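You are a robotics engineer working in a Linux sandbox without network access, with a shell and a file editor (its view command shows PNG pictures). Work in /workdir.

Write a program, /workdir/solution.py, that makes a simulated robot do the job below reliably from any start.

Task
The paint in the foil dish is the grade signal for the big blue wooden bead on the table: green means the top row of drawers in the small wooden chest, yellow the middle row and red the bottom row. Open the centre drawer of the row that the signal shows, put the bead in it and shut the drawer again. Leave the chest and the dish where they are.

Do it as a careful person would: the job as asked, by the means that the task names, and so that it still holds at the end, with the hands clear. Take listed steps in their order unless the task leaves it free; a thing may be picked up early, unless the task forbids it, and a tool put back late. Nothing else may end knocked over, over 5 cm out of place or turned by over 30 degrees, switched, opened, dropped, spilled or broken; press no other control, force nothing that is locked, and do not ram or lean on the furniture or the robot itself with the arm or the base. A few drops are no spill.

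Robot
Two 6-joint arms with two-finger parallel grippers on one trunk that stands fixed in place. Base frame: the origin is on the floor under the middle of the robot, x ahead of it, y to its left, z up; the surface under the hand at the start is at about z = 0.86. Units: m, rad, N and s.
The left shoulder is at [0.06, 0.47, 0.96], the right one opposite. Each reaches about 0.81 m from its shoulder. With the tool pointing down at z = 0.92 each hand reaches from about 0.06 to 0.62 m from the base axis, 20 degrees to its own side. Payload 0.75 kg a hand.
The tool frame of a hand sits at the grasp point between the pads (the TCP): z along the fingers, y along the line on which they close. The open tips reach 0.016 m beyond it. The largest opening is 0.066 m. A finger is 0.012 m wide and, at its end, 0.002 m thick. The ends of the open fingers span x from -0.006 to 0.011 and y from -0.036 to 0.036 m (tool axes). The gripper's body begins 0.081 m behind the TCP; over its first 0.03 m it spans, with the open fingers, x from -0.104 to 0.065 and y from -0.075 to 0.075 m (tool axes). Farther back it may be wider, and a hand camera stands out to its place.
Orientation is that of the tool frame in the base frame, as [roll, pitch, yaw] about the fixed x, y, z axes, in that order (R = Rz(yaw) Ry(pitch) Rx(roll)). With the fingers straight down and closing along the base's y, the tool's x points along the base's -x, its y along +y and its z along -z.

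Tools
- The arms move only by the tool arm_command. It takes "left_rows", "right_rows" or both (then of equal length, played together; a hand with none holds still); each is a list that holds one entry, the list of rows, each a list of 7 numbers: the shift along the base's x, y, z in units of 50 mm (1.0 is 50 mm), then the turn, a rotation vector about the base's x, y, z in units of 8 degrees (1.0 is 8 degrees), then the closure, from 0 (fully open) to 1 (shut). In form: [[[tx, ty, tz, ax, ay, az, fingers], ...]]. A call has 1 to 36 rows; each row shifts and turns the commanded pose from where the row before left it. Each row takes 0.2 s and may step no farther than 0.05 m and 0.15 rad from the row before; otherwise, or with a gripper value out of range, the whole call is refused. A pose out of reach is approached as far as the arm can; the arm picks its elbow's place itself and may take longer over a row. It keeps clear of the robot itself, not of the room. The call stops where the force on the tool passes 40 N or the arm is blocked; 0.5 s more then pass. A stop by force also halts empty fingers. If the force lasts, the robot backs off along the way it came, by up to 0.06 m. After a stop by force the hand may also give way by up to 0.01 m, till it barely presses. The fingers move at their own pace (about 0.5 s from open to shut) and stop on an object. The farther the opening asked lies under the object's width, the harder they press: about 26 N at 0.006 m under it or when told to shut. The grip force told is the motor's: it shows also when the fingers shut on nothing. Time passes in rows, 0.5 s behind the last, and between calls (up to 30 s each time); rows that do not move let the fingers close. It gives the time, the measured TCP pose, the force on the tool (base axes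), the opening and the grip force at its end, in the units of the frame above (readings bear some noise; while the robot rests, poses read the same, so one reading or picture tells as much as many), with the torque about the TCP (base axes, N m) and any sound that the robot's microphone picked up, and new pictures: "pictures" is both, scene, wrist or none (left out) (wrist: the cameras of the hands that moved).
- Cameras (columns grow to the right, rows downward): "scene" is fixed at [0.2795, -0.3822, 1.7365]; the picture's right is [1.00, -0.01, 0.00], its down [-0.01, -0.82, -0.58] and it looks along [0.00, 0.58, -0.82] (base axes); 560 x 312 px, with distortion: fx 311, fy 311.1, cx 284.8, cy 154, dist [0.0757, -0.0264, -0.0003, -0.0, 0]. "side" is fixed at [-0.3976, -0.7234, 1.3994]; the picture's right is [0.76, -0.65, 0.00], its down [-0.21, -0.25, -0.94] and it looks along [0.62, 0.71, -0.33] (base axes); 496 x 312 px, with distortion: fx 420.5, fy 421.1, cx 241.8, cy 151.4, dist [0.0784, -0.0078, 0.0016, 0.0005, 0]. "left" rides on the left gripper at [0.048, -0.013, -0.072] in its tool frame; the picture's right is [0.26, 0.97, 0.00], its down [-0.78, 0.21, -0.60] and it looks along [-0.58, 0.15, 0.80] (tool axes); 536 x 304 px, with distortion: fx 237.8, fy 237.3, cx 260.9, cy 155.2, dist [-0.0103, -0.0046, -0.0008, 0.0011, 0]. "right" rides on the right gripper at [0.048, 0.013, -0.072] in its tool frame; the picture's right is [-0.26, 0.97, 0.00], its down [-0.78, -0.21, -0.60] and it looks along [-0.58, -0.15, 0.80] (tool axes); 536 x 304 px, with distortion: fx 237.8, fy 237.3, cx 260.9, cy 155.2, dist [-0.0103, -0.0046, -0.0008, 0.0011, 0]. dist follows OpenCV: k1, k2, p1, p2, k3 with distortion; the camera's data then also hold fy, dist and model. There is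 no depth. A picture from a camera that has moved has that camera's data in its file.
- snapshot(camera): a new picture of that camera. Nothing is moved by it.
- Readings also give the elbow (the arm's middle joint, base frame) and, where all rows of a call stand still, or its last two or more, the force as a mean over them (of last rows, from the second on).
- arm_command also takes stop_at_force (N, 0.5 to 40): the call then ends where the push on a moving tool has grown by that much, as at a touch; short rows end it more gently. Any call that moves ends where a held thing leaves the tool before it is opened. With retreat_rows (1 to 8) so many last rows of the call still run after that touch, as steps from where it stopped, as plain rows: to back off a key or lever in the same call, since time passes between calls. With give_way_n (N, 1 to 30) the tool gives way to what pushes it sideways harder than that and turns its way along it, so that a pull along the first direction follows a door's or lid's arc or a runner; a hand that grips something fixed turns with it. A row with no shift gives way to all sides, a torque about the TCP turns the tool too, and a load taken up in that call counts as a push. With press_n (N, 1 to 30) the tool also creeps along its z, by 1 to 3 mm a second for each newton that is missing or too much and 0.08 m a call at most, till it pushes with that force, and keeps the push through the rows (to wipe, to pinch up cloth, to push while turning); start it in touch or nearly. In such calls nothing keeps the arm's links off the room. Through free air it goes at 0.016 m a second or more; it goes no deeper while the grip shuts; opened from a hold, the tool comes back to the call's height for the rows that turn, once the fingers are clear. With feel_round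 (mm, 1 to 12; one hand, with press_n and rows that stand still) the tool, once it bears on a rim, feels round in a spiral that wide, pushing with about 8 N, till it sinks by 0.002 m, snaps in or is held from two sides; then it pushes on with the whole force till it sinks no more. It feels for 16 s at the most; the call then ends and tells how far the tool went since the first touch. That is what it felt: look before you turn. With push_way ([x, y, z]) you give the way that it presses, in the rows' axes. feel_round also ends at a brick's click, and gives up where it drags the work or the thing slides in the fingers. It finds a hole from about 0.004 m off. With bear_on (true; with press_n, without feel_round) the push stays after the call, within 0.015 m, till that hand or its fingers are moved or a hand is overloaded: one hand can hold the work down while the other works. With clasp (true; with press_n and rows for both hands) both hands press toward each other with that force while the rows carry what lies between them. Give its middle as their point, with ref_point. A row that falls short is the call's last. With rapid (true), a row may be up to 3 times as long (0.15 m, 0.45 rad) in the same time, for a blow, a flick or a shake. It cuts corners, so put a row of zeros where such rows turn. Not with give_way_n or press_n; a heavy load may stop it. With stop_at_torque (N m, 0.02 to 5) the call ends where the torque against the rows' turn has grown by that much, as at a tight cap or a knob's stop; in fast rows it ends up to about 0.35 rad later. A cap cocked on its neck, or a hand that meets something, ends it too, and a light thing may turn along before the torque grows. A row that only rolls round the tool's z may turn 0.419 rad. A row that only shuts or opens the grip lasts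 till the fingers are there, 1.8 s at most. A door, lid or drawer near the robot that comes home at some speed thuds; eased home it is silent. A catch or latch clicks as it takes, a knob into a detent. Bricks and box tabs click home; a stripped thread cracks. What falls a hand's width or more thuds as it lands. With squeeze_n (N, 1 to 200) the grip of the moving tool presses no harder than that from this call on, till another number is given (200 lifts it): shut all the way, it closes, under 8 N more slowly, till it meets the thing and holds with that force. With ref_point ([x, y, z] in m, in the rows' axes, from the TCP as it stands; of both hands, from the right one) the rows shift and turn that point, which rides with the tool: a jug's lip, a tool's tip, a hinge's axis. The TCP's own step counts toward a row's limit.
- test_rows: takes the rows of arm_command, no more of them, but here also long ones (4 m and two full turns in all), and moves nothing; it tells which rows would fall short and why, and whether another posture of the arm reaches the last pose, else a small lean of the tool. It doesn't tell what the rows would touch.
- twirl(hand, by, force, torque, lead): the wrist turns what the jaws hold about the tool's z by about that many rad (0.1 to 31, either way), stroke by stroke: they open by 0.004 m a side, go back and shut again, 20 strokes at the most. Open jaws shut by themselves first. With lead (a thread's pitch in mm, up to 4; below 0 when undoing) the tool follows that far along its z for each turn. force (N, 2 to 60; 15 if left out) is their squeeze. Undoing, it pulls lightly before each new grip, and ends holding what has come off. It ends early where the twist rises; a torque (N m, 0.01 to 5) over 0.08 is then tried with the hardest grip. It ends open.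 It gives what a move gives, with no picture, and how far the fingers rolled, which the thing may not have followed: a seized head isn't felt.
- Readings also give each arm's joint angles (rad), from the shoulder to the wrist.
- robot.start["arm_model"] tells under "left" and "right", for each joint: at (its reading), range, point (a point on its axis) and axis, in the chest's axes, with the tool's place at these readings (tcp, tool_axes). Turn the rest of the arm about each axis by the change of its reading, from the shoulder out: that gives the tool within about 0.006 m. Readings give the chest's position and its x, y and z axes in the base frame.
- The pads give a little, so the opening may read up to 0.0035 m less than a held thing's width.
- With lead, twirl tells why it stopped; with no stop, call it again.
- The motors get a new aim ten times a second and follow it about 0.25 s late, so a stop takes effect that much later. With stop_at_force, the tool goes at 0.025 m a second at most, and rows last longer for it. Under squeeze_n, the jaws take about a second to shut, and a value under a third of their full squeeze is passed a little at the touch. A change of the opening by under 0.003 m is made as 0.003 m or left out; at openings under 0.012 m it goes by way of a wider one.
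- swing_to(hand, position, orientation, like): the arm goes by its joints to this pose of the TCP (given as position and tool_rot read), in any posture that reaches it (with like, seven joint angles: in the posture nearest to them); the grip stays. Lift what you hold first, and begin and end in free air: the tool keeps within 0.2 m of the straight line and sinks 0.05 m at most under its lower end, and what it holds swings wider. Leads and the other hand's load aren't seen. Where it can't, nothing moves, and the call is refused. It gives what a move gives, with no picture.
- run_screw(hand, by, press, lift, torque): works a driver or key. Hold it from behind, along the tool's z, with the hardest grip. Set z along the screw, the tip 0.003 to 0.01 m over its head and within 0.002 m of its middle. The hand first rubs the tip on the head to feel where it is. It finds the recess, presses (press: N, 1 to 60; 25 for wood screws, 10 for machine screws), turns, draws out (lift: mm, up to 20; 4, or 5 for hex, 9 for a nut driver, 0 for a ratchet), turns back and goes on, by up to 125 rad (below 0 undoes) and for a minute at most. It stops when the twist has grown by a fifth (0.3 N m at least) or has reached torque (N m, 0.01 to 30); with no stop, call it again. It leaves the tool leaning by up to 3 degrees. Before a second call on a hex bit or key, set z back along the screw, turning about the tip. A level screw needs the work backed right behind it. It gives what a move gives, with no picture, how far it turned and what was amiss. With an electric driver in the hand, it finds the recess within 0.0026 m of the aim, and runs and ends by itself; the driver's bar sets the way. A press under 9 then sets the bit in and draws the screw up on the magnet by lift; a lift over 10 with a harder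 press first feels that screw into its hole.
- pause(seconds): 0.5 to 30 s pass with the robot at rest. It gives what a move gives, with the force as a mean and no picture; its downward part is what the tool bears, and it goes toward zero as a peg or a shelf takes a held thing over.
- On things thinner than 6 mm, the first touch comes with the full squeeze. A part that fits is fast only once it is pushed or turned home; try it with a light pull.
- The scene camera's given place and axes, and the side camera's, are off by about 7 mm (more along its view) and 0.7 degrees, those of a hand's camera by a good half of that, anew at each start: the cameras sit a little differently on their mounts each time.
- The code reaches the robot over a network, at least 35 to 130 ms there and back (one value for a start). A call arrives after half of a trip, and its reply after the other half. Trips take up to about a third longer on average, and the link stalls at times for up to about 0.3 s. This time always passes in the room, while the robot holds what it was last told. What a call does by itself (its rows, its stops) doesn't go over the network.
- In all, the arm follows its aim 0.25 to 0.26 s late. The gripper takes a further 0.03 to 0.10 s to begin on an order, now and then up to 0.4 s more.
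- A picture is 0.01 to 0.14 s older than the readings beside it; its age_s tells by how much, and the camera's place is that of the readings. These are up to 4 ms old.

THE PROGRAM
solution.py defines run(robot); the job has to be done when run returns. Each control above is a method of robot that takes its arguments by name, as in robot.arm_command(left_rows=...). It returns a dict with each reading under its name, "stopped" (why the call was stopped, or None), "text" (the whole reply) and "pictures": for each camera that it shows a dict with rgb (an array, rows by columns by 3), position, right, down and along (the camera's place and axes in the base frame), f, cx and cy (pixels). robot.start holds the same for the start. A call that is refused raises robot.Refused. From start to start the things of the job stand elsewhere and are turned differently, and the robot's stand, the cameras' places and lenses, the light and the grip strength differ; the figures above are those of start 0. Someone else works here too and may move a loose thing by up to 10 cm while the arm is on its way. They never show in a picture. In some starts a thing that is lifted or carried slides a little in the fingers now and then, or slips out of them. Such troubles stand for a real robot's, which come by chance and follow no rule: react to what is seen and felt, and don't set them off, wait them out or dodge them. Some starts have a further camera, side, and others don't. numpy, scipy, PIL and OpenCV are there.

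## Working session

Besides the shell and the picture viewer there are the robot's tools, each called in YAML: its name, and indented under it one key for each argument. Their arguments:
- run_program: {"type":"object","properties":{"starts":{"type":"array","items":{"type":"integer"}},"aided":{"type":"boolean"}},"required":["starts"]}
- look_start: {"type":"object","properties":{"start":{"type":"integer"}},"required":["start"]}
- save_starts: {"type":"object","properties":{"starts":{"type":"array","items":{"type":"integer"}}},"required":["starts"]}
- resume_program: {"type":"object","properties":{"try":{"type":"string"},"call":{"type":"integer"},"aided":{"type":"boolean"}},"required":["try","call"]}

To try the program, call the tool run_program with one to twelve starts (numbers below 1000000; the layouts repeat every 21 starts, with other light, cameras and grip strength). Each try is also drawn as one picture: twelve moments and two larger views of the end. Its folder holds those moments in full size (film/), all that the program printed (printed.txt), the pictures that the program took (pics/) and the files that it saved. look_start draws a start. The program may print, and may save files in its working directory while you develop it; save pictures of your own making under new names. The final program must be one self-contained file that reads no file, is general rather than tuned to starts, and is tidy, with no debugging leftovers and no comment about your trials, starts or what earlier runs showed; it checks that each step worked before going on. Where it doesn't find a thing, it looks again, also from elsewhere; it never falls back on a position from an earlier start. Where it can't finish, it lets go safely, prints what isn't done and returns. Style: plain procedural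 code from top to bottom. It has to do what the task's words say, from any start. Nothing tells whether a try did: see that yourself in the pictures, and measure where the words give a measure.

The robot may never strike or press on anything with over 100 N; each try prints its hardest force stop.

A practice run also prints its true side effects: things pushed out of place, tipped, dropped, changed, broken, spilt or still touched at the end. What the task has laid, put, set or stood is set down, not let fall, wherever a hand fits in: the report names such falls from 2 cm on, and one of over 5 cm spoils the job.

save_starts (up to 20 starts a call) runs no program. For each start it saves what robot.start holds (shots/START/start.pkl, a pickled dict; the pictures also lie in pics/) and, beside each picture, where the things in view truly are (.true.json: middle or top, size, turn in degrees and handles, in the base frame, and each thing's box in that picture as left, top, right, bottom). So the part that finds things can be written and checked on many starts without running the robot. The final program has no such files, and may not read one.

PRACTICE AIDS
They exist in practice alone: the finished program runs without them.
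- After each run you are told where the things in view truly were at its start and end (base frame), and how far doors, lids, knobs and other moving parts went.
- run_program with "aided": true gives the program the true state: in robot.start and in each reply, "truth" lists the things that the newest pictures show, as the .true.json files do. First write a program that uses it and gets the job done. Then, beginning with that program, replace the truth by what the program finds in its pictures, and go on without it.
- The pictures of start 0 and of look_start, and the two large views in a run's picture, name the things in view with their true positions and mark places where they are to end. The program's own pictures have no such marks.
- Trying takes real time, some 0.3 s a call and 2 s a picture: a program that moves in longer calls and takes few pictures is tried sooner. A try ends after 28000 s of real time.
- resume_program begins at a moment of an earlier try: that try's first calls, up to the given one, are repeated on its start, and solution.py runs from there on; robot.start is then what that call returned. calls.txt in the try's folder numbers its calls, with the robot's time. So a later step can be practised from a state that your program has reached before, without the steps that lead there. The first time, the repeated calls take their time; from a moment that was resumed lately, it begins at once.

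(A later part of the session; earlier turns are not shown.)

```bash
cd /workdir; cat src/d_things.py src/e_plan.py src/f_move.py
```

```text
# ---------------------------------------------------------------- seeing the bead and the dish

def blueness(view):
    rgb = cv2.GaussianBlur(view.rgb, (0, 0), 0.7)
    other = rgb[..., :2].max(2)
    return (rgb[..., 2] - other) / (rgb[..., 2] + other + 20)


def fit_ball(view, blue, direction, size):
    """Fits a circle to a blue spot: its direction, angular radius and the share of it that fits.

    The lower edge counts little where the table mirrors the spot right below it.
    """
    angles = np.linspace(0, 2 * np.pi, 36, endpoint=False)
    terms = np.c_[np.ones(36), np.cos(angles), np.sin(angles)]
    trust = np.where((np.sin(angles) < -0.7) & (direction[2] > -0.6), 0.2, 1.0)
    pixel = 1 / view.focal[0]
    for spread in (0.6, 0.4, 0.3):
        across = unit(np.cross(direction, [1e-6, 0.0, 1.0]))
        plane = np.array([across, np.cross(across, direction)])
        spokes = terms[:, 1:] @ plane
        radii = size * (1 + np.linspace(-spread, spread, 41))
        points = view.place + direction + radii[:, None] * spokes[:, None]
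        inner, outer = (sample(blue, project(view, points + way * 1.2 * pixel * spokes[:, None]), np.nan)
                        for way in (-1, 1))
        drop = np.nan_to_num(inner - outer)
        edge, sharp = radii[drop.argmax(1)], ramp(drop.max(1), 0.05, 0.15)
        gaps = np.zeros(36)
        for _ in range(6):
            weights = trust * (sharp + 1e-3) / (1 + gaps ** 2)
            circle = np.linalg.lstsq(terms * weights[:, None], edge * weights, rcond=None)[0]
            gaps = (edge - terms @ circle) / (0.1 * size + 0.3 * pixel)
        direction, size = unit(direction + circle[1:] @ plane), max(circle[0], pixel)
    inner, outer = (sample(blue, project(view, view.place + direction + radius * spokes), np.nan)
                    for radius in (0.65 * size, 1.2 * size + 2 * pixel))
    fits = sharp * (np.abs(gaps) < 1.3) * (inner > 0.15) * (outer < 0.4 * inner)
    in_picture = trust * np.where(np.isnan(outer), 0.4, 1.0)
    return direction, size - 0.65 * pixel, np.average(fits, weights=in_picture)


def sight_beads(view):
    """Blue balls of the bead's size on the table, placed both by their size and by the table's height."""
    blue = blueness(view)
    mask = binary_fill_holes(blue > 0.2).astype(np.uint8)
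    depth = cv2.GaussianBlur(cv2.distanceTransform(mask, cv2.DIST_L2, 5), (0, 0), 0.7)
    sightings = []
    for row, column in np.argwhere((depth > 1.0) & (depth >= cv2.dilate(depth, np.ones((9, 9))))):
        direction = rays(view, [column, row])[0]
        size = (depth[row, column] + 0.5) / view.focal[0] * (direction @ view.axes[:, 2])
        direction, size, roundness = fit_ball(view, blue, direction, size)
        by_size = BEAD_LOOKS * np.hypot(1, size) / size
        slope = max(-direction[2], 0.01)
        by_table = (view.place[2] - BEAD_Z) / slope
        misfit = abs(by_size - by_table) / (0.02 / slope + 0.2 * by_size)
        if roundness > 0.6 and misfit < 1 and max(by_size, by_table) < 1.6:
            sightings.append(SimpleNamespace(by_size=view.place + by_size * direction, roundness=roundness,
                                             by_table=view.place + by_table * direction, misfit=misfit))
    return sightings


def find_bead(views, allowed):
    """The allowed place on the table where the views agree best on a bead; None if they leave doubt."""
    sightings = [(index, sighting.by_table, ramp(sighting.roundness, 0.78, 0.92) * ramp(sighting.misfit, 1.0, 0.6)
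                  * (1.0 if np.linalg.norm(sighting.by_table - view.place) < 0.6 else 0.6))
                 for index, view in enumerate(views) for sighting in sight_beads(view) if allowed(sighting.by_table)]
    best_vote, best = 0.75, None
    for _, place, _ in sightings:
        near = [sighting for sighting in sightings if np.linalg.norm(sighting[1] - place) < 0.05]
        vote = sum(max(weight for index, _, weight in near if index == view) for view in {item[0] for item in near})
        if vote > best_vote:
            best_vote, best = vote, np.average([item[1] for item in near], 0, [item[2] for item in near])
    return best


def find_dish(views):
    """The paint's colour and the dish's place: a disc of one colour in a glittering rim."""
    cell = 0.004
    points = grid(np.arange(0.1, 1.0, cell), np.arange(-0.85, 0.85, cell), [TABLE_Z + 0.01])[:, :, 0]
    offsets = grid(*[np.arange(-18, 19) * cell] * 2)
    radius = np.linalg.norm(offsets, axis=-1)
    sector = np.floor(np.arctan2(offsets[..., 1], offsets[..., 0]) / (np.pi / 4)) % 8
    paint, rim = (radius > 0.015) & (radius < 0.04), (radius > 0.053) & (radius < 0.068)

    def mean_over(image, mask):
        return cv2.filter2D(image, -1, (mask / mask.sum()).astype(np.float32))

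    def weakest_sectors(scores):
        return np.sort(scores, 0)[:3].mean(0)

    votes = {colour: 0.0 for colour in PAINT_HUES}
    for view in views:
        pixels = project(view, points)
        hue, saturation, value = hue_saturation_value(view)
        grey = np.log(view.rgb.min(2) + 20)
        glitter = sample(np.abs(grey - cv2.GaussianBlur(grey, (0, 0), 1.5)), pixels)
        foil = ramp(weakest_sectors([mean_over(glitter, rim & (sector == k)) for k in range(8)]), 0.01, 0.05)
        for colour, (middle, width) in PAINT_HUES.items():
            match = sample(ramp(np.abs((hue - middle + 180) % 360 - 180), width + 4, width - 4)
                           * ramp(saturation, 0.12, 0.25) * ramp(value, 45, 75), pixels)
            pale = sample(saturation * value, pixels) * match
            disc = weakest_sectors([mean_over(match, paint & (sector == k))
                                    - mean_over(pale, rim & (sector == k)) / (mean_over(pale, paint) + 1)
                                    for k in range(8)])
            spot = cv2.dilate(ramp(disc, 0.3, 0.8) * foil, np.ones((9, 9)))
            votes[colour] = votes[colour] + cv2.GaussianBlur(spot, (0, 0), 2)
    ranked = sorted(votes, key=lambda colour: -votes[colour].max())
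    best, second = votes[ranked[0]], votes[ranked[1]]
    if best.max() < 0.7 + second.max():
        return None
    return ranked[0], points[np.unravel_index(best.argmax(), best.shape)]
# ---------------------------------------------------------------- planning

def hand_balls(hand, opening):
    """The hand's shape as balls in the tool frame, one (x, y, z, radius) to a row; narrow fingers hold the bead."""
    rods = [((-0.02, 0, -0.115), (-0.06, 0, -0.12), 0.02), ((0, 0, -0.14), (0, 0, -WRIST_BACK), 0.042),
            ((0.025, -0.008 * SIDE[hand], -0.085), (0.053, -0.013 * SIDE[hand], -0.078), 0.014)]
    if opening <= RELEASE_OPENING:
        rods.append((BEAD_GRIP, BEAD_GRIP, BEAD_RADIUS))
    for side in (1, -1):
        rods += [((0.014 * side, -0.062, -0.087), (0.014 * side, 0.062, -0.087), 0.015),
                 ((-0.096, 0.009 * side, -0.108), (-0.075, 0.009 * side, -0.12), 0.019)]
        for tip_x, root_x in ((-0.001, -0.021), (0.007, 0.021)):
            pad = side * opening / 2
            tip, knuckle = (tip_x, pad + 0.001 * side, 0.015), (0.85 * root_x, pad + 0.018 * side)
            rods += [(tip, (root_x, pad + 0.007 * side, -0.04), 0.0015),
                     (tip, (0.85 * root_x, pad + 0.025 * side, -0.038), 0.0015),
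                     ((*knuckle, -0.045), (*knuckle, -0.07), 0.008)]
    return np.array([[*middle, radius] for start, end, radius in rods
                     for middle in np.linspace(start, end, int(np.linalg.norm(np.subtract(end, start))
                                                               / max(0.008, radius)) + 2)])


def box_round(middle, half):
    return np.subtract(middle, half), np.add(middle, half)


def obstacles(state, out):
    """Boxes (chest frame) round the dish, the chest, its knobs and the drawer when it stands out so far."""
    height, wall = ROW_Z[state.row], (GAP_WIDTH + DRAWER_INSIDE) / 4
    boxes = [((0, -CHEST_WIDTH / 2, 0), (CHEST_DEPTH, CHEST_WIDTH / 2, CHEST_HEIGHT)),
             box_round(to_chest(state, state.dish), (DISH_RADIUS + 0.005, DISH_RADIUS + 0.005, DISH_HEIGHT / 2)),
             box_round((DRAWER_PANEL / 2 - out, 0, height), (DRAWER_PANEL / 2, GAP_WIDTH / 2, GAP_HEIGHT / 2))]
    boxes += [box_round((-out / 2, y, height - 0.002), (out / 2, GAP_WIDTH / 2 - wall, GAP_HEIGHT / 2 - 0.002))
              for y in (wall, -wall)]
    boxes += [box_round((-KNOB_RADIUS - out * (cell == (0, state.row)), cell[0] * COLUMN_PITCH,
                         ROW_Z[cell[1]] - KNOB_DROP), KNOB_RADIUS) for cell in CELLS]
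    return boxes


def solid_obstacles(state, out):
    """The same, with the drawer's inside and the space under it closed to the hand."""
    rim = ROW_Z[state.row] + GAP_HEIGHT / 2
    return obstacles(state, out) + [((-out, -GAP_WIDTH / 2, 0), (0, GAP_WIDTH / 2, rim))]


def room(state, balls, places, axes, boxes):
    """For each pose, the hand's least distance to the boxes and, but for the fingers, to the table."""
    points = to_chest(state, places[:, None] + balls[:, :3] @ axes.transpose(0, 2, 1))
    x, y, z = np.moveaxis(points, -1, 0).astype(np.float32)
    squares = np.where(balls[:, 2] < -0.03, np.maximum(z, 0) ** 2, np.float32(1))
    for low, high in np.array(boxes, np.float32):
        squares = np.minimum(squares, (x - x.clip(low[0], high[0])) ** 2 + (y - y.clip(low[1], high[1])) ** 2
                             + (z - z.clip(low[2], high[2])) ** 2)
    return (np.sqrt(squares) - balls[:, 3]).min(1)


def reachable(hand, places, axes, stretch=0.0):
    """Whether the wrist gets to each pose without being bent too far."""
    wrist = places - WRIST_BACK * axes[:, :, 2] - SHOULDER * [1, SIDE[hand], 1]
    distance, level = np.linalg.norm(wrist, axis=1), np.linalg.norm(wrist[:, :2], axis=1)
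    pitch = np.arctan2(wrist[:, 2], level) - np.arccos(np.minimum(distance / (2 * ARM_LINK), 1))
    forearm = np.c_[wrist[:, :2] * (np.cos(pitch) / level)[:, None], np.sin(pitch)]
    roll = (axes[:, :2, 1] * wrist[:, 1::-1] * [-1, 1]).sum(1) / level
    return ((distance < ARM_REACH + stretch) & (level > 0.15)
            & ((forearm * axes[:, :, 2]).sum(1) > -0.52) & (roll > -0.9))


def choose_pose(state, hand, places, axes, costs, opening, boxes, hover, least, enough):
    """The pose whose room, on the way in from its hover too, best repays its cost; None if all lack room."""
    balls = hand_balls(hand, opening)
    order = np.argsort(costs, kind="stable")
    order = order[(reachable(hand, places, axes) & reachable(hand, places - hover * axes[:, :, 2], axes))[order]]
    best = None
    for first in range(0, len(order), 200):
        chunk = order[first:first + 200]
        rooms = np.full(len(chunk), enough)
        for back in np.linspace(0, hover, int(hover / 0.015) + 1):
            rooms = np.minimum(rooms, room(state, balls, places[chunk] - back * axes[chunk, :, 2], axes[chunk], boxes))
            hopeful = (rooms >= least) & (rooms - costs[chunk] > (best.score if best else -np.inf))
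            chunk, rooms = chunk[hopeful], rooms[hopeful]
        if len(chunk):
            scores = rooms - costs[chunk]
            index = chunk[scores.argmax()]
            best = SimpleNamespace(hand=hand, place=places[index], axes=axes[index], score=scores.max())
    return best


def attitudes(state, leans, towards, twists):
    """All attitudes of these leans, directions from the chest's heading and twists against that direction."""
    lean, toward, twist = grid(leans, towards, twists).reshape(-1, 3).T
    toward = toward + np.degrees(state.heading)
    return np.array([attitude(*angles) for angles in zip(lean, toward, toward + twist)])


def degrees_from(axes, preferred):
    return np.degrees(Rotation.from_matrix(axes @ preferred.T).magnitude())


def plan_look(state, hand, spot, lean):
    """A free pose at a spot of the chest frame, facing the chest and leaning toward it by about so much."""
    axes = attitudes(state, lean + np.arange(0, 36, 4), np.arange(-90, 91, 10), np.arange(-90, 91, 10))
    forward = np.degrees(np.arcsin(axes[:, :, 2] @ about_z(state.heading)[:, 0]))
    costs = 0.0002 * (degrees_from(axes, about_z(state.heading) @ attitude(lean)) + np.abs(forward - lean))
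    return choose_pose(state, hand, np.tile(to_base(state, spot), (len(axes), 1)), axes, costs, FULL_OPENING,
                       solid_obstacles(state, state.out), 0.0, 0.012, 0.025)


def plan_knob(state, hand, outs):
    """The attitude in which the hand follows the knob through these places of the drawer."""
    for toward, lean in grid(np.degrees(state.heading) + np.array([0, -10, 10, -20, 20]), (56, 50, 62)).reshape(-1, 2):
        axes = np.tile(attitude(lean, toward, toward), (len(outs), 1, 1))
        places = np.array([knob_place(state, out) for out in outs]) - axes @ KNOB_GRIP
        if reachable(hand, places, axes).all():
            return SimpleNamespace(places=places, axes=axes)
    return None


def knob_place(state, out):
    return to_base(state, [-KNOB_OUT - out, 0.0, ROW_Z[state.row] - KNOB_DROP])


def plan_pick(state, hand, bead, out, least=0.012, lean=10.0):
    """A grip on a bead on the table, with level fingertips, while the drawer stands out so far."""
    axes = attitudes(state, np.arange(0, 52, 3), np.arange(-120, 121, 10), (-30, -15, -8, 0, 8, 15, 30))
    axes = axes[np.abs(axes[:, 2, 1]) < 0.1]
    costs = (0.0003 * np.abs(np.degrees(np.arccos(-axes[:, 2, 2].clip(-1, 1))) - lean)
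             + 0.02 * np.abs(axes[:, 2, 1]) + 0.00002 * degrees_from(axes, DOWN))
    return choose_pose(state, hand, bead - axes @ BEAD_GRIP, axes, costs, PICK_OPENING,
                       solid_obstacles(state, out), PICK_HOVER, least, 0.03)


def plan_release(state, hand, out, contents):
    """Where in the drawer the hand lets the bead go: low, and clear of the chest and the contents."""
    axes = attitudes(state, np.arange(0, 41, 4), np.arange(-75, 76, 15), np.arange(-60, 61, 15))
    axes = axes[np.abs(axes[:, 2, 1]) < 0.35]
    axes = np.r_[axes, axes @ about_z(np.pi)]
    depths = np.arange(out - DRAWER_PANEL - BEAD_RADIUS - 0.005, 0.025, -0.004)
    spots = grid(-depths, (0.0, 0.018, -0.018), (0.003, 0.006, 0.01, 0.015, 0.022, 0.03, 0.04)).reshape(-1, 3)
    costs = np.add.outer(0.6 * spots[:, 2] + 0.02 * np.abs(spots[:, 1]),
                         0.00003 * degrees_from(axes, about_z(state.heading) @ attitude(20)))
    beads = to_base(state, spots + [0, 0, ROW_Z[state.row] - DRAWER_FLOOR + BEAD_HALF_HEIGHT])
    return choose_pose(state, hand, (beads[:, None] - axes @ BEAD_GRIP).reshape(-1, 3),
                       np.tile(axes, (len(spots), 1, 1)), costs.ravel(), RELEASE_OPENING,
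                       obstacles(state, out) + contents, PLACE_HOVER, 0.004, 0.012)


def plan_way(state, hand, start, end):
    """The corners of the shortest clear way between two poses, higher by the slack until its end."""
    balls, boxes = hand_balls(hand, opening_of(state, hand)), solid_obstacles(state, state.out)
    ends, end_axes = map(np.array, zip(start, end))
    end_rooms = room(state, balls, ends, end_axes, boxes) - 0.003
    detours = grid((0.0, -0.05, -0.11), (0.0,), (0.0, 0.04, 0.09, 0.15, 0.22)).reshape(-1, 3)
    detours = detours @ about_z(state.heading).T
    ways = np.array([[start[0], start[0] + first, end[0] + last, end[0]] for first in detours for last in detours])
    axes = np.r_[[start[1]] * 10, attitudes_between(hand, start[1], end[1], np.linspace(0, 1, 30)), [end[1]] * 10]
    best_score, best = -np.inf, None
    for way in ways[np.argsort(np.linalg.norm(np.diff(ways, axis=1), axis=2).sum(1), kind="stable")]:
        places = np.concatenate([np.linspace(way[leg], way[leg + 1], count) for leg, count in enumerate((10, 30, 10))])
        rooms = room(state, balls, places, axes, boxes)
        wanted = np.minimum((end_rooms + 0.2 * np.linalg.norm(places[:, None] - ends, axis=2)).min(1), 0.03)
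        score = min((rooms - wanted).min(), 0.0) - 0.01 * (~reachable(hand, places + SLACK, axes, 0.015)).any()
        if score > best_score and rooms.min() > min(end_rooms.min(), 0.008):
            best_score, best = score, way
        if best_score == 0:
            break
    if best is None:
        raise Unfinished("the hand has no clear way")
    return [(best[1] + SLACK, start[1]), (best[2] + SLACK, end[1]), (end[0] + SLACK, end[1]), end]


# ---------------------------------------------------------------- moving

def read_pose(state, hand):
    return (np.array(state.reading[f"{hand}_position"]),
            Rotation.from_euler("xyz", state.reading[f"{hand}_tool_rot"]).as_matrix())


def true_pose(state, hand):
    """The hand's reading, less the error that its camera last showed it to have."""
    place, axes = read_pose(state, hand)
    return place - state.shift[hand], state.twist[hand].T @ axes


def opening_of(state, hand):
    return state.reading[f"{hand}_width"]


def upward_force(state, hand):
    return state.reading[f"{hand}_contact_force"][2]


def send(state, hand, rows, **options):
    """Plays rows; says whether they ran to their end. If not, the commanded pose becomes the measured one."""
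    try:
        for first in range(0, len(rows), 36):
            state.reading = state.robot.arm_command(**{f"{hand}_rows": [rows[first:first + 36]]}, **options)
            if state.reading["stopped"] or "out of reach" in state.reading["text"]:
                state.aim[hand] = read_pose(state, hand)
                if not state.reading["stopped"]:
                    state.robot.swing_to(hand=hand, position=state.reading[f"{hand}_position"],
                                         orientation=state.reading[f"{hand}_tool_rot"],
                                         like=state.reading[f"{hand}_joint angles"])
                return False
    except state.robot.Refused as refusal:
        state.aim[hand] = read_pose(state, hand)
        raise Unfinished(f"a move was refused ({refusal})") from refusal
    return True


def command(state, hand, poses, step):
    """Leads the hand's commanded pose straight from each of the poses to the next."""
    rows = []
    for place, axes in poses:
        start, before = state.aim[hand]
        swing = lean_and_yaw(hand, axes) - lean_and_yaw(hand, before)
        sweep = np.linalg.norm(swing[:2]) + abs(swing[2])
        count = int(np.ceil(max(np.linalg.norm(place - start) / step, sweep / 0.14) - 1e-6))
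        for now in attitudes_between(hand, before, axes, np.linspace(0, 1, count + 1)[1:]):
            rows.append([*((place - start) / count / 0.05).tolist(),
                         *(np.degrees(turn_vector(now @ before.T)) / 8).tolist(), state.closure[hand]])
            before = now
        state.aim[hand] = (place, axes)
    return send(state, hand, rows)


def move(state, hand, poses, step=0.03):
    """Moves the hand through true poses, as nearly as its soft joints follow."""
    return command(state, hand, [(place + state.shift[hand], state.twist[hand] @ axes) for place, axes in poses], step)


def nudge(state, hand, by, step=0.01):
    place, axes = state.aim[hand]
    return command(state, hand, [(place + by, axes)], step)


def back_off(state, hand, by):
    """Draws the hand back, after a lift that takes up the shoulder's slack so that the fingers don't dip."""
    place, axes = state.aim[hand]
    command(state, hand, [(place + 0.6 * SLACK, axes), (place + SLACK + by, axes)], 0.012)


def travel(state, hand, place, axes):
    """Takes the hand to a true pose on a clear way; at the end of its reach it goes on to the next corner."""
    arrived = move(state, hand, plan_way(state, hand, true_pose(state, hand), (place, axes)))
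    if not arrived and not state.reading["stopped"]:
        for corner in plan_way(state, hand, true_pose(state, hand), (place, axes)):
            arrived = move(state, hand, [corner])
            if state.reading["stopped"]:
                break
    state.friction = max(upward_force(state, hand), LEAST_FRICTION)
    return arrived


def settle(state, hand, place, within=0.0015, tries=6):
    """Eases the hand to a true place, taking up what the soft joints leave of the way; gives the miss.

    It ends early, with state.landed set, where the hand comes to bear on something.
    """
    miss, stuck_low, state.landed = place - true_pose(state, hand)[0], False, False
    for _ in range(tries):
        strain = np.linalg.norm((state.aim[hand][0] - read_pose(state, hand)[0])[:2])
        if (state.landed or np.linalg.norm(miss) < within or strain > 0.018
                or not nudge(state, hand, 0.85 * miss + 0.2 * SLACK * stuck_low)):
            break
        before, miss = miss, place - true_pose(state, hand)[0]
        stuck_low = miss[2] > max(0.8 * before[2], 0.002)
        state.landed = miss[2] < min(0.3 * before[2], 0.0) and upward_force(state, hand) > state.friction + TOUCH
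    return np.linalg.norm(place - true_pose(state, hand)[0])


def set_fingers(state, hand, opening):
    closure = float(1 - opening / FULL_OPENING)
    if closure != state.closure[hand]:
        state.closure[hand] = closure
        send(state, hand, [[0.0] * 6 + [closure]] * 2)


def holds(state, hand):
    """Whether the shut fingers stand on something as wide as the bead or a knob."""
    return state.closure[hand] == 1 and 0.011 < opening_of(state, hand) < 0.024


def look(state, hand):
    """Lets the hand come to rest and takes a picture with its camera."""
    send(state, hand, [[0.0] * 6 + [state.closure[hand]]], pictures="wrist")
    place, axes = true_pose(state, hand)
    return make_view(state.reading["pictures"][hand], place + axes @ state.mount[hand][0],
                     axes @ state.mount[hand][1])


def fixed_views(state):
    return [reported_view(state.robot.snapshot(camera=name)["pictures"][name])
            for name in ("scene", "side") if name in state.robot.start["pictures"]]


def station(hand, index):
    """The poses high over the table from which a hand looks round; the first is its resting place."""
    x, y, lean, toward = STATIONS[index]
    return np.array([x, y * SIDE[hand], STATION_Z]), attitude(lean, toward * SIDE[hand], toward * SIDE[hand])


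def rest(state, hand):
    if state.origin is None:
        move(state, hand, [station(hand, 0)])
    elif np.linalg.norm(true_pose(state, hand)[0] - station(hand, 0)[0]) > 0.05:
        travel(state, hand, *station(hand, 0))


def take_over(state, hand):
    """Gives a hand the space before the chest."""
    rest(state, HANDS[hand == "left"])


def new_state(robot):
    state = SimpleNamespace(robot=robot, reading=robot.start, aim={}, closure={}, mount={}, shift={}, twist={},
                            friction=LEAST_FRICTION, landed=False, origin=None, heading=None, dish=None, row=None,
                            out=0.0, bead=None, bead_seen=True, bead_inside=False, grip=None)
    for hand in HANDS:
        place, axes = state.aim[hand] = read_pose(state, hand)
        camera = reported_view(robot.start["pictures"][hand])
        state.mount[hand] = (axes.T @ (camera.place - place), axes.T @ camera.axes)
        state.closure[hand], state.shift[hand], state.twist[hand] = 0.0, np.zeros(3), np.eye(3)
    return state
```

```bash
cd /workdir; cat src/g_steps.py
```

```text
# ---------------------------------------------------------------- the steps

def calibrate_cameras(state, views):
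    """Finds where each hand's camera truly sits, from the fingers in its pictures."""
    for hand, view in views.items():
        place, axes = state.mount[hand]
        start = make_view(state.robot.start["pictures"][hand], place, axes)
        state.mount[hand] = (fit_mount([moved_view(view, place, axes), start]), axes)
        view.place = view.place + view.axes @ axes.T @ (state.mount[hand][0] - place)


def survey(state):
    """Finds the chest, the dish with its colour and the bead, from more and more places if need be."""
    views = []
    for index in range(1, len(STATIONS)):
        seen = {}
        for hand in HANDS:
            move(state, hand, [station(hand, index)])
            seen[hand] = look(state, hand)
            move(state, hand, [station(hand, 0)])
        if not views:
            calibrate_cameras(state, seen)
            seen.update({hand + " at rest": look(state, hand) for hand in HANDS})
            views += fixed_views(state) + [reported_view(picture) for picture in state.robot.start["pictures"].values()]
        views += seen.values()
        chest, dish, state.bead = find_chest(views), find_dish(views), find_bead(views, within_reach)
        missing = [name for name, found in (("chest", chest), ("dish", dish), ("bead", state.bead)) if found is None]
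        if not missing:
            (state.origin, state.heading), (colour, state.dish) = chest, dish
            state.row = ROW_OF_COLOUR[colour]
            print(f"The paint is {colour}.")
            return
    raise Unfinished(f"no {' and no '.join(missing)} found")


def within_reach(place):
    return place[0] > 0.1 and min(np.linalg.norm(place - SHOULDER * [1, SIDE[hand], 1]) for hand in HANDS) < 0.72


def shut_cells(state):
    return [cell for cell in CELLS if cell != (0, state.row) or not state.out]


def look_at_front(state, hand):
    """A picture with its pose in the chest frame."""
    view = look(state, hand)
    return moved_view(view, to_chest(state, view.place), about_z(-state.heading) @ view.axes)


def adopt(state, hand, view):
    """Takes the error of a hand's readings from the fitted view that its camera has now."""
    axes = about_z(state.heading) @ view.axes @ state.mount[hand][1].T
    place, read_axes = read_pose(state, hand)
    state.shift[hand] = place - (to_base(state, view.place) - axes @ state.mount[hand][0])
    state.twist[hand] = read_axes @ axes.T


def face_chest(state, hand, relocate=False):
    """Looks at the whole front, to find the hand's error or, with relocate, the chest's place; None if it fails."""
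    take_over(state, hand)
    set_fingers(state, hand, FULL_OPENING)
    lead = 0
    for spot, lean in FRONT_SPOTS:
        pose = plan_look(state, hand, spot, lean)
        if pose is None or not travel(state, hand, pose.place, pose.axes):
            continue
        seen = look_at_front(state, hand)
        view = fit_front(seen, shut_cells(state), 0.07)
        if view is None:
            continue
        view, margin = settle_repeats(view, shut_cells(state))
        lead = margin + lead * (np.linalg.norm(view.place - seen.place) < 0.045)
        if relocate:
            turned = about_z(state.heading) @ seen.axes @ view.axes.T
            camera = to_base(state, seen.place)
            state.heading = np.arctan2(turned[1, 0] - turned[0, 1], turned[0, 0] + turned[1, 1])
            change = (camera - about_z(state.heading) @ view.place - state.origin)[:2]
            state.origin[:2] += change * (0.5 if np.linalg.norm(change) < 0.05 else 1.0)
        if lead >= 25 or not relocate:
            adopt(state, hand, view)
            return view
    return None


def approach(state, hand, place, axes, back):
    """Goes to a pose near the chest, finding the hand's error in that attitude from farther back first.

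    Gives both views, and the angle by which the way in showed the chest's heading to be off.
    """
    set_fingers(state, hand, FULL_OPENING)
    inward, across = about_z(state.heading).T[:2]
    for distance, spread in ((back, 0.028), (back + 0.04, 0.04), (back + 0.08, 0.05)):
        far = (travel(state, hand, place - distance * inward, axes)
               and fit_front(look_at_front(state, hand), shut_cells(state), spread))
        if far:
            break
    else:
        raise Unfinished("the chest's front can't be made out")
    adopt(state, hand, far)
    far_shift = state.shift[hand]
    arrived = move(state, hand, [(place, axes)], 0.02)
    near = look_at_front(state, hand)
    near = fit_front(near, shut_cells(state), 0.012) or near
    adopt(state, hand, near)
    return far, near, (state.shift[hand] - far_shift) @ across / distance if arrived else 0.0


def grip_knob(state, hand, goal):
    """Takes the knob between the fingers; says whether they have it."""
    plan = plan_knob(state, hand, (state.out, goal))
    if plan is None:
        raise Unfinished("the knob is out of reach")
    before = plan.places[0] + about_z(state.heading) @ [-0.035, 0.0, 0.01]
    _, near, veer = approach(state, hand, before, plan.axes[0], 0.065)
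    state.heading += veer
    adopt(state, hand, near)
    place = knob_place(state, state.out) - true_pose(state, hand)[1] @ KNOB_GRIP
    settle(state, hand, place - 0.025 * about_z(state.heading)[:, 0], 0.003)
    if settle(state, hand, place) < 0.004:
        set_fingers(state, hand, 0.0)
    return holds(state, hand)


def slide_drawer(state, hand, goal):
    """Moves the drawer by its knob till it stands out by goal, and lets go."""
    take_over(state, hand)
    gripped = grip_knob(state, hand, goal)
    inward, across = about_z(state.heading).T[:2]
    start, start_out, aside, stuck = read_pose(state, hand)[0], state.out, 0.0, 0
    way = np.sign(start_out - goal)
    while gripped and stuck < 3 and way * (state.out - goal) > 0.0007:
        left = way * (state.out - goal)
        stride = np.clip(0.6 * left, 0.002, 0.025)
        moved = read_pose(state, hand)[0] - start
        follow = 0.7 * (moved @ across - aside)
        aside += follow
        gripped = nudge(state, hand, way * stride * inward + follow * across, stride / 4) and holds(state, hand)
        state.out = start_out - (read_pose(state, hand)[0] - start) @ inward
        stuck = stuck + 1 if left - way * (state.out - goal) < 0.3 * stride else 0
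    set_fingers(state, hand, FULL_OPENING)
    back_off(state, hand, -0.04 * inward)


def measure_drawer(state, views):
    """Takes how far the drawer stands out from the first view that shows it; says whether one does."""
    outs = [out for out in (drawer_out(view, state.row) for view in views if view) if out is not None]
    if outs:
        state.out = outs[0] if outs[0] > 0.002 else 0.0
    return bool(outs)


def look_into_drawer(state, hand):
    """Two views into the open drawer, a slanting and a steep one."""
    take_over(state, hand)
    pose = plan_look(state, hand, (-0.07, 0.0, 0.145 + 0.55 * ROW_Z[state.row]), 4)
    if pose is None:
        raise Unfinished("the hand can't get over the drawer")
    views = approach(state, hand, pose.place, pose.axes, 0.06)[:2]
    measure_drawer(state, views)
    return views


def open_drawer(state, hand):
    """Pulls the drawer out and plans where the bead is to be let go in it."""
    for _ in range(3):
        if state.out < DRAWER_PULL - 0.008:
            slide_drawer(state, hand, DRAWER_PULL)
        views = look_into_drawer(state, hand)
        if state.out >= DRAWER_PULL - 0.008:
            break
    else:
        raise Unfinished("the drawer doesn't open")
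    blue = blue_in_drawer(views, state.row)
    release = plan_release(state, hand, state.out, see_contents(views, state.row, state.out))
    if release and release.axes[:, 0] @ about_z(state.heading)[:, 0] < -0.5:
        views += approach(state, hand, release.place - PLACE_HOVER * release.axes[:, 2], release.axes, 0.06)[:2]
        release = plan_release(state, hand, state.out, see_contents(views, state.row, state.out))
    if release is None:
        raise Unfinished("the bead has no room in the drawer")
    release.error, release.blue = (state.shift[hand], state.twist[hand]), blue
    return release


def shut_drawer(state, hand):
    for attempt in range(4):
        slide_drawer(state, hand, -0.0005 - 0.001 * attempt)
        if measure_drawer(state, [face_chest(state, hand)]) and not state.out:
            return
    raise Unfinished("the drawer doesn't shut")


def sight_bead(state, hand, trust):
    """Places the bead anew from a close look; says whether it was seen.

    Its size in the picture tells its distance only as far as it is trusted: from near, its glossy rim is lost.
    """
    view = look(state, hand)
    sightings = [sighting for sighting in sight_beads(view)
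                 if sighting.roundness > 0.7 and np.linalg.norm(sighting.by_size - state.bead) < 0.14]
    if not sightings:
        return False
    line = max(sightings, key=lambda sighting: sighting.roundness + 5 * sighting.by_size[2]).by_size - view.place
    known, forward = state.bead - view.place, true_pose(state, hand)[1][:, 2]
    if np.linalg.norm(line - known) < 0.02:
        line *= trust + (1 - trust) * (known @ forward) / (line @ forward)
    place = view.place + line
    state.shift[hand] = state.shift[hand] + [0, 0, place[2] - BEAD_Z]
    state.bead = np.array([place[0], place[1], BEAD_Z])
    return True


def pick_bead(state, plan):
    """Goes down on the bead by sight, grips it and lifts it; says whether the hand has it."""
    hand, planned = plan.hand, state.bead
    take_over(state, hand)
    set_fingers(state, hand, PICK_OPENING)
    travel(state, hand, plan.place - PICK_HOVER * plan.axes[:, 2], plan.axes)
    for trust, back, leeway in ((1.0, 0.035, 0), (0.6, 0.008, 0), (0, 0, 0), (0, 0, 1.0), (0, 0, 1.3), (0, 0, 1.8)):
        state.bead_seen = sight_bead(state, hand, trust)
        if not state.bead_seen or np.linalg.norm(state.bead - planned) > 0.015:
            break
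        place, axes = true_pose(state, hand)
        target = state.bead + [0, 0, 0.0005] - axes @ BEAD_GRIP
        if (np.abs((target - place) @ axes) < leeway * np.array([0.003, 0.004, 0.0025])).all():
            set_fingers(state, hand, 0.0)
            state.grip = SimpleNamespace(hand=hand, place=place, axes=axes,
                                         error=(state.shift[hand], state.twist[hand]))
            break
        settle(state, hand, target - back * axes[:, 2], 0.0015 + 0.1 * back, 4)
        if state.landed:
            too_high = true_pose(state, hand)[0][2] - target[2]
            if too_high > 0.011:
                break
            state.shift[hand] = state.shift[hand] + [0, 0, too_high]
    height = (state.bead - true_pose(state, hand)[0]) @ plan.axes[:, 2] - BEAD_GRIP[2]
    back_off(state, hand, np.clip(height - PICK_HOVER, -PICK_HOVER, 0) * plan.axes[:, 2])
    farther = plan.place + plan.axes @ [0.04, 0.0, -PICK_HOVER - 0.04]
    if not state.bead_seen and room(state, hand_balls(hand, PICK_OPENING), farther[None], plan.axes[None],
                                    solid_obstacles(state, state.out))[0] > 0.015:
        travel(state, hand, farther, plan.axes)
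        state.bead_seen = sight_bead(state, hand, 1.0)
    return holds(state, hand)


def set_down(state, pose, hover):
    """Carries the bead to a pose and opens the fingers there; says whether it got there in them."""
    hand, forward = pose.hand, pose.axes[:, 2]
    state.shift[hand], state.twist[hand] = pose.error
    travel(state, hand, pose.place - hover * forward, pose.axes)
    for back in (hover, 0.6 * hover, 0.15 * hover, 0.0):
        if (not holds(state, hand) or settle(state, hand, pose.place - back * forward, 0.002 + 0.03 * back) > 0.008
                or state.landed):
            break
    arrived = holds(state, hand)
    blocked = arrived and np.linalg.norm(true_pose(state, hand)[0] - pose.place) > 0.012
    if not blocked:
        set_fingers(state, hand, RELEASE_OPENING)
        state.grip = None
    back_off(state, hand, -np.clip((true_pose(state, hand)[0] - pose.place) @ forward + hover, 0, hover) * forward)
    if blocked:
        raise Unfinished("the hand is blocked")
    return arrived


def bead_in_drawer(state, release):
    """Whether there is more blue in the drawer than before."""
    blue = blue_in_drawer(look_into_drawer(state, release.hand), state.row)
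    return (blue & (cv2.dilate(release.blue.astype(np.uint8), np.ones((3, 3))) == 0)).sum() >= 6


def search_bead(state):
    """Looks for a bead that is no longer where it was seen."""
    def allowed(place):
        x, y, _ = to_chest(state, place)
        hidden = x > 0 and abs(y) < CHEST_WIDTH / 2 or x > -state.out and abs(y) < GAP_WIDTH / 2 and state.row == 0
        return within_reach(place) and not hidden and np.linalg.norm(place - state.bead) < 0.4

    hands = sorted(HANDS, key=lambda hand: -SIDE[hand] * state.bead[1])
    views = []
    for index in range(1, len(STATIONS)):
        for hand in hands:
            take_over(state, hand)
            set_fingers(state, hand, FULL_OPENING)
            travel(state, hand, *station(hand, index))
            views += [look(state, hand)] + ([] if views else fixed_views(state))
            found = find_bead(views, allowed)
            if found is not None:
                state.bead, state.bead_seen = found, True
                return True
    return False


def plan_fetch(state, hand, bead):
    """The hand's grip on the bead with the drawer open; None if it has none, or the bead bars the opening."""
    if not state.out:
        knob = plan_knob(state, hand, np.linspace(0, DRAWER_PULL + 0.06, 12))
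        boxes = [box_round(to_chest(state, bead), BEAD_RADIUS + 0.015)]
        if knob and room(state, hand_balls(hand, FULL_OPENING), knob.places, knob.axes, boxes).min() < 0.004:
            return None
    return plan_pick(state, hand, bead, state.out or DRAWER_PULL)


def plan_help(state, out):
    """The best grip that either hand has on the bead, even a tight one."""
    plans = [plan for plan in (plan_pick(state, hand, state.bead, out, -0.005) for hand in HANDS) if plan]
    return max(plans, key=lambda plan: plan.score, default=SimpleNamespace(hand=None, score=-np.inf))


def plan_handover(state, grip, taker):
    """Where before the chest the gripping hand puts the bead so that the taker can fetch it; None if nowhere."""
    nearest = min(state.bead[0], state.dish[0] - DISH_RADIUS + BEAD_RADIUS)
    spots = to_base(state, grid((-0.1, -0.13, -0.16), np.arange(-0.18, 0.19, 0.03), (BEAD_HALF_HEIGHT,)))
    lean = np.degrees(np.arccos(-grip.axes[2, 2]))
    best_score, best = -np.inf, None
    for spot in spots[spots[..., 0] >= nearest]:
        fetch = plan_fetch(state, taker, spot)
        put = fetch and plan_pick(state, grip.hand, spot, state.out, lean=lean)
        if put and fetch.score + put.score > best_score:
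            best_score, best, put.bead = fetch.score + put.score, put, spot
    return best


def bring_nearer(state, taker):
    """Moves a bead that the taker can't fetch to a better spot, or shuts the drawer if that is in the way."""
    grip = plan_help(state, state.out)
    cramped = grip.score < 0.008 and plan_help(state, 0.0).score > grip.score + 0.004
    put = None if cramped or grip.hand is None else plan_handover(state, grip, taker)
    if put is None:
        if not state.out:
            raise Unfinished("the bead is out of reach")
        shut_drawer(state, taker)
        return
    if not state.shift[grip.hand].any():
        face_chest(state, grip.hand)
    if pick_bead(state, grip):
        put.place, put.error = put.place + [0, 0, 0.001], state.grip.error
        state.bead, state.bead_seen = put.bead, set_down(state, put, PICK_HOVER)


def choose_hand(state):
    """The hand that reaches the knob and has the most room in the open drawer."""
    plans = [plan_release(state, hand, DRAWER_PULL, []) for hand in HANDS if plan_knob(state, hand, (0, DRAWER_PULL))]
    plans = [plan for plan in plans if plan]
    if not plans:
        raise Unfinished("the drawer is out of reach")
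    return max(plans, key=lambda plan: plan.score).hand


def put_bead_in(state, hand):
    """Opens the drawer and gets the bead into it, wherever the bead has got to meanwhile."""
    release = None
    for _ in range(12):
        if not state.bead_seen and not search_bead(state):
            if not state.out:
                raise Unfinished("the bead is lost")
            shut_drawer(state, hand)
            continue
        fetch = plan_fetch(state, hand, state.bead)
        if fetch is None:
            bring_nearer(state, hand)
        elif release is None or not state.out:
            release = open_drawer(state, hand)
        elif pick_bead(state, fetch):
            arrived, state.bead_seen = set_down(state, release, PLACE_HOVER), False
            if bead_in_drawer(state, release) or arrived and not search_bead(state):
                state.bead_inside = True
                return
    raise Unfinished("the bead doesn't stay in the fingers")


def clear_hands(state, shut_with=None):
    """After trouble: sets a held bead back on the table, shuts the drawer if asked and takes the hands away."""
    try:
        if state.grip and holds(state, state.grip.hand):
            set_down(state, state.grip, PICK_HOVER)
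        for hand in HANDS:
            set_fingers(state, hand, FULL_OPENING)
        if shut_with and state.out:
            shut_drawer(state, shut_with)
        for hand in HANDS:
            rest(state, hand)
    except Unfinished as problem:
        print(f"While clearing the hands: {problem}.")


def run(robot):
    state, hand = new_state(robot), None
    for attempts_left in (2, 1, 0):
        try:
            if state.row is None:
                survey(state)
            hand = choose_hand(state)
            if not face_chest(state, hand, relocate=True):
                raise Unfinished("the chest's front can't be made out")
            if not state.bead_inside:
                put_bead_in(state, hand)
            if state.out:
                shut_drawer(state, hand)
            rest(state, hand)
            print("The bead is in its drawer and the drawer is shut.")
            return
        except Unfinished as problem:
            print(f"Trouble: {problem}.")
            clear_hands(state, None if attempts_left else hand)
    undone = ["the bead is not in its drawer"] * (not state.bead_inside) + ["the drawer is not shut"] * bool(state.out)
    print(f"Not done: {' and '.join(undone) or 'the hands are not clear'}.")
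```

```bash
cd /workdir; cat t24.py; echo ------; cat t25.py; echo -----; cat lib.py; echo ----; cat dbg.py; echo ----; cat ed.py; ls runs; ls -la survey.pkl; cat showlog.py
```

```text
from lib import *
S=pickle.load(open('survey.pkl','rb'))
for n,V in S.items():
    for v in V.values(): v.rgb=v.rgb.astype(np.float32)
    o=[]
    for sel in (lambda k:k[0]!='0',lambda k:True):
        r=find_chest([v for k,v in V.items() if sel(k)]); c=r[0]+about_z(r[1])[:,0]*0.075
        o.append(f"{((c[:2]-[0.54,0.04])*1000).round()} {np.degrees(r[1]):.0f}")
    print(n,len(V),o)
ims=[]
for k,v in S[sys.argv[1]].items():
    hue,saturation,value=hue_saturation_value(v)
    wood = ramp(hue, 20, 27) * ramp(hue, 66, 58) * ramp(saturation, 0.25, 0.45)
    unknown = ramp(saturation * value, 30, 15) * np.maximum(ramp(value, 75, 50), ramp(value, 235, 250))
    s=(3*wood-2)*(1-unknown); im=(np.dstack([ramp(-s,0,2),ramp(s,0,1),unknown])*160+v.rgb*0.37).astype(np.uint8)
    for q in project(v,np.array([0.465,0.04,0.86])+grid((0,0.15),(-0.189,0.189),(0,0.198)).reshape(-1,3)): cv2.circle(im,tuple(q.astype(int).tolist()),4,(255,255,255),-1)
    if k[-4:] in('left','ight'): im=im[::-1,::-1].copy()
    cv2.putText(im,k,(5,15),0,0.5,(255,255,255),1); ims.append(im)
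mont(ims,4,'v/t24.png',scale=0.7)
------
from lib import *
S=pickle.load(open('survey.pkl','rb'))
for s in range(0,40,2):
    st=pickle.load(open(f'shots/{s}/start.pkl','rb')); S[f's{s}']={'0'+c:reported_view(p) for c,p in st['pictures'].items()}
def fc(views,close,neg,wfix):
    cell = 0.01
    xs, ys = np.arange(0.15, 1.0, cell), np.arange(-0.8, 0.8, cell)
    points = grid(xs, ys, TABLE_Z + np.linspace(0.015, CHEST_HEIGHT - 0.01, 8))
    votes = np.zeros(points.shape[:2], np.float32)
    for k,view in views.items():
        hue, saturation, value = hue_saturation_value(view)
        wood = ramp(hue, 20, 27) * ramp(hue, 66, 58) * ramp(saturation, 0.25, 0.45)
        if close: wood=cv2.morphologyEx(wood,cv2.MORPH_CLOSE,np.ones((close,close)))
        unknown = ramp(saturation * value, 30, 15) * np.maximum(ramp(value, 75, 50), ramp(value, 235, 250))
        votes += sample(((1+neg) * wood - neg) * (1 - unknown), project(view, points)).mean(2)*(1 if k[-4:] in('left','ight') else wfix)
    offsets = grid(*[np.arange(-22, 23) * cell] * 2)
    found = []
    for yaw in np.radians(np.arange(-75, 76, 3)):
        local = np.abs(offsets @ about_z(yaw)[:2, :2])
        box = (ramp(local[..., 0] - CHEST_DEPTH / 2, cell / 2, -cell / 2)* ramp(local[..., 1] - CHEST_WIDTH / 2, cell / 2, -cell / 2))
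        score = cv2.filter2D(votes, -1, box / box.sum(), borderType=cv2.BORDER_CONSTANT)
        i, j = np.unravel_index(score.argmax(), score.shape)
        origin = np.array([xs[i], ys[j], TABLE_Z]) - about_z(yaw)[:, 0] * CHEST_DEPTH / 2
        found.append((score[i, j], origin, yaw))
    score, origin, yaw = max(found, key=lambda item: item[0])
    return np.r_[(origin[:2]-[0.465,0.04])*1000,np.degrees(yaw),score]
for V in S.values():
    for v in V.values(): v.rgb=v.rgb.astype(np.float32)
for args in [(0,2,1),(13,2,1),(13,2,2),(13,3,2),(13,1,2)]:
    R=np.array([fc(V,*args) for V in S.values()])
    for r in (R[:13],R[13:]): print(args,'mean',r.mean(0).round(1),'sd',r.std(0).round(1),'min',r.min(0).round(1),'max',r.max(0).round(1))
-----
import pickle,sys,glob,json,time
exec(''.join(open(f).read() for f in sorted(glob.glob('src/*.py'))))
from mont import mont
np.set_printoptions(precision=3,suppress=True,linewidth=200)
def load(run): return pickle.load(open(glob.glob(f'runs/{run}*/log.pkl')[0],'rb'))
def pose_of(r,h): return np.array(r[h+'_position']),Rotation.from_euler('xyz',r[h+'_tool_rot']).as_matrix()
def mount_of(L,h):
    st=L[0][1]; p,R=pose_of(st,h); c=reported_view(st['pictures'][h]); m=(R.T@(c.place-p),R.T@c.axes)
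    vs=[make_view(r['pictures'][h],*m) for t,r in L if h in r.get('pictures',{}) and r.get(h+'_width',0)>0.064][:2]
    return fit_mount(vs),m[1]
def hview(r,h,m,shift=np.zeros(3),twist=np.eye(3)):
    p,R=pose_of(r,h); p=p-shift; R=twist.T@R
    return make_view(r['pictures'][h],p+R@m[0],R@m[1])
----

# ---- development logging
import pickle as _pk, time as _tm
np.set_printoptions(precision=1,suppress=True,linewidth=200)
LOG=[]; STACK=['']; EXTRA=[]
class Rec:
    def __init__(s,robot): s.r=robot; s.start=robot.start; s.Refused=robot.Refused; LOG.append(('start',dict(robot.start)))
    def __getattr__(s,n):
        f=getattr(s.r,n)
        def g(**k):
            r=f(**k); LOG.append((STACK[-1],dict(r,args=k,fn=n)))
            notes=[l for l in r['text'].split('\n') if 'heard' in l or 'out of reach' in l]
            if r.get('stopped') or notes: say('!!',r.get('stopped'),[l[:150] for l in notes])
            if r.get('truth') and r.get('pictures'): truth(r['truth'])
            return r
        return g
LAST={}
def truth(T):
    if isinstance(T,dict): T=T.get('things',[])
    for t in T:
        n=t.get('name','')
        if n in('big bead','small wooden chest') or 'dish' in n:
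            p=np.array(t['centre'],float)
            if n in LAST and np.linalg.norm(p-LAST[n])>0.0006: say('   TRUE',n,mm(p),t.get('yaw'),t.get('tilt'))
            if n not in LAST or np.linalg.norm(p-LAST[n])>0.0006: LAST[n]=p
OUT=[]
def say(*a): OUT.append(f"{len(LOG)-1:3d} "+'  '*(len(STACK)-1)+' '.join(map(str,a)))
def mm(x): return (np.array(x)*1000).round(1)
def desc(state,p):
    if not p: return None
    ly=np.degrees(lean_and_yaw(p.hand,p.axes))
    return f"{p.hand} at {mm(to_chest(state,p.place+p.axes@BEAD_GRIP))} lean {np.hypot(*ly[:2]):.0f} toward {np.degrees(np.arctan2(ly[0],-ly[1])):.0f} yaw {ly[2]:.0f} score {p.score*1000:.1f}"
def wrap(name,after=None,push=True):
    f=globals()[name]
    def g(*a,**k):
        if push: say(name); STACK.append(name)
        try: r=f(*a,**k)
        finally:
            if push: STACK.pop()
        if after:
            t=after(r,*a,**k)
            if t is not None: say('->',name,t)
        return r
    globals()[name]=g
def _front(r,v,*a,**k):
    EXTRA.append((len(LOG)-1,v.place,v.axes,r and r.place,r and r.axes)); return f"{r and r.support}"
wrap('survey',lambda r,s:f"chest {mm(s.origin)} {np.degrees(s.heading):.1f} dish {mm(s.dish)} bead {mm(s.bead)}")
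wrap('face_chest',lambda r,s,*a,**k:f"chest {mm(s.origin)} {np.degrees(s.heading):.1f}")
wrap('fit_front',_front,False); wrap('settle_repeats',lambda r,*a:f'{r[0].support} {r[1]}',False)
wrap('adopt',lambda r,s,h,v:f"shift {mm(s.shift[h])} twist {np.degrees(turn_vector(s.twist[h]))}",False)
wrap('grip_knob',lambda r,s,h,g:f"{r} w {opening_of(s,h)} heading {np.degrees(s.heading):.1f}")
wrap('slide_drawer',lambda r,s,*a:f"out {mm(s.out)}")
wrap('drawer_out',lambda r,*a:f"{None if r is None else mm(r)}",False)
wrap('look_into_drawer')
wrap('see_contents',lambda r,*a:(EXTRA.append(('contents',r)),len(r))[1],False)
wrap('plan_release',lambda r,s,*a:f"{desc(s,r)}",False)
wrap('open_drawer'); wrap('shut_drawer'); wrap('bring_nearer'); wrap('clear_hands'); wrap('plan_handover',lambda r,s,*a:f'{desc(s,r)}',False)
wrap('search_bead',lambda r,s:f"{r} {mm(s.bead)}")
wrap('sight_bead',lambda r,s,h,t:f"{r} {mm(s.bead)} shiftz {mm(s.shift[h][2])} in tool {mm((s.bead-true_pose(s,h)[0])@true_pose(s,h)[1])}",False)
wrap('pick_bead',lambda r,s,p:f"{r} w {opening_of(s,p.hand)} {desc(s,p)}")
wrap('set_down',lambda r,*a:r); wrap('bead_in_drawer',lambda r,*a:r)
wrap('settle',lambda r,s,h,*a:f"miss {mm(r)} lead {mm(s.aim[h][0]-read_pose(s,h)[0])} F {s.reading[h+'_contact_force']}" +(" LANDED" if s.landed else "") if r>0.003 or s.landed else None,False)
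_run=run
def run(robot):
    t=_tm.process_time()
    try: _run(Rec(robot))
    finally:
        _pk.dump(LOG,open('log.pkl','wb')); _pk.dump(EXTRA,open('extra.pkl','wb')); open('trace.txt','w').write('\n'.join(OUT)+'\n')
        print('calls',len(LOG),'time',[r['time'] for _,r in LOG if 'time' in r][-1],'cpu',round(_tm.process_time()-t))
----
def sub(p,a,b):
    s=open(p).read(); assert s.count(a)>=1,(p,a); open(p,'w').write(s.replace(a,b))
def between(p,a,b,new):
    s=open(p).read(); i=s.index(a); j=s.index(b,i) if b else len(s); open(p,'w').write(s[:i]+new+s[j:])
H,B,C,D,P,M,G=['src/'+f for f in('a_head.py','b_cam.py','c_chest.py','d_things.py','e_plan.py','f_move.py','g_steps.py')]
003_start2
004_start2
005_start3
006_start21
006_start30
006_start4
006_start7
007_start5
008_start10
008_start11
008_start4
008_start6
008_start8
008_start9
009_start10
009_start11
009_start4
009_start8
010_start12
010_start13
010_start14
010_start15
010_start16
010_start17
011_start13
011_start18
011_start19
011_start20
012_start22
012_start23
012_start24
013_start25
013_start26
013_start27
013_start28
014_start25
014_start26
014_start28
015_start26
016_start26
016_start29
016_start31
017_start32
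017_start33
018_start34
018_start35
-rw-r--r-- 1 agent agent 63880834 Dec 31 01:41 survey.pkl
import pickle,sys,cv2,numpy as np
from mont import mont
L=pickle.load(open(sys.argv[1],'rb'))
cams=sys.argv[2].split(','); ims=[]
sel=sys.argv[4].split(',') if len(sys.argv)>4 else None
for i,(tag,r) in enumerate(L):
    if sel and str(i) not in sel: continue
    for c,p in r.get('pictures',{}).items():
        if c in cams:
            im=p['rgb'].copy()
            if c in('left','right'): im=im[::-1,::-1].copy()
            cv2.putText(im,f'{i} {tag} {c}',(5,15),0,0.5,(255,0,255),1); ims.append(im)
mont(ims,int(sys.argv[3]),'v/log.png',scale=float(sys.argv[5]) if len(sys.argv)>5 else 1)
```

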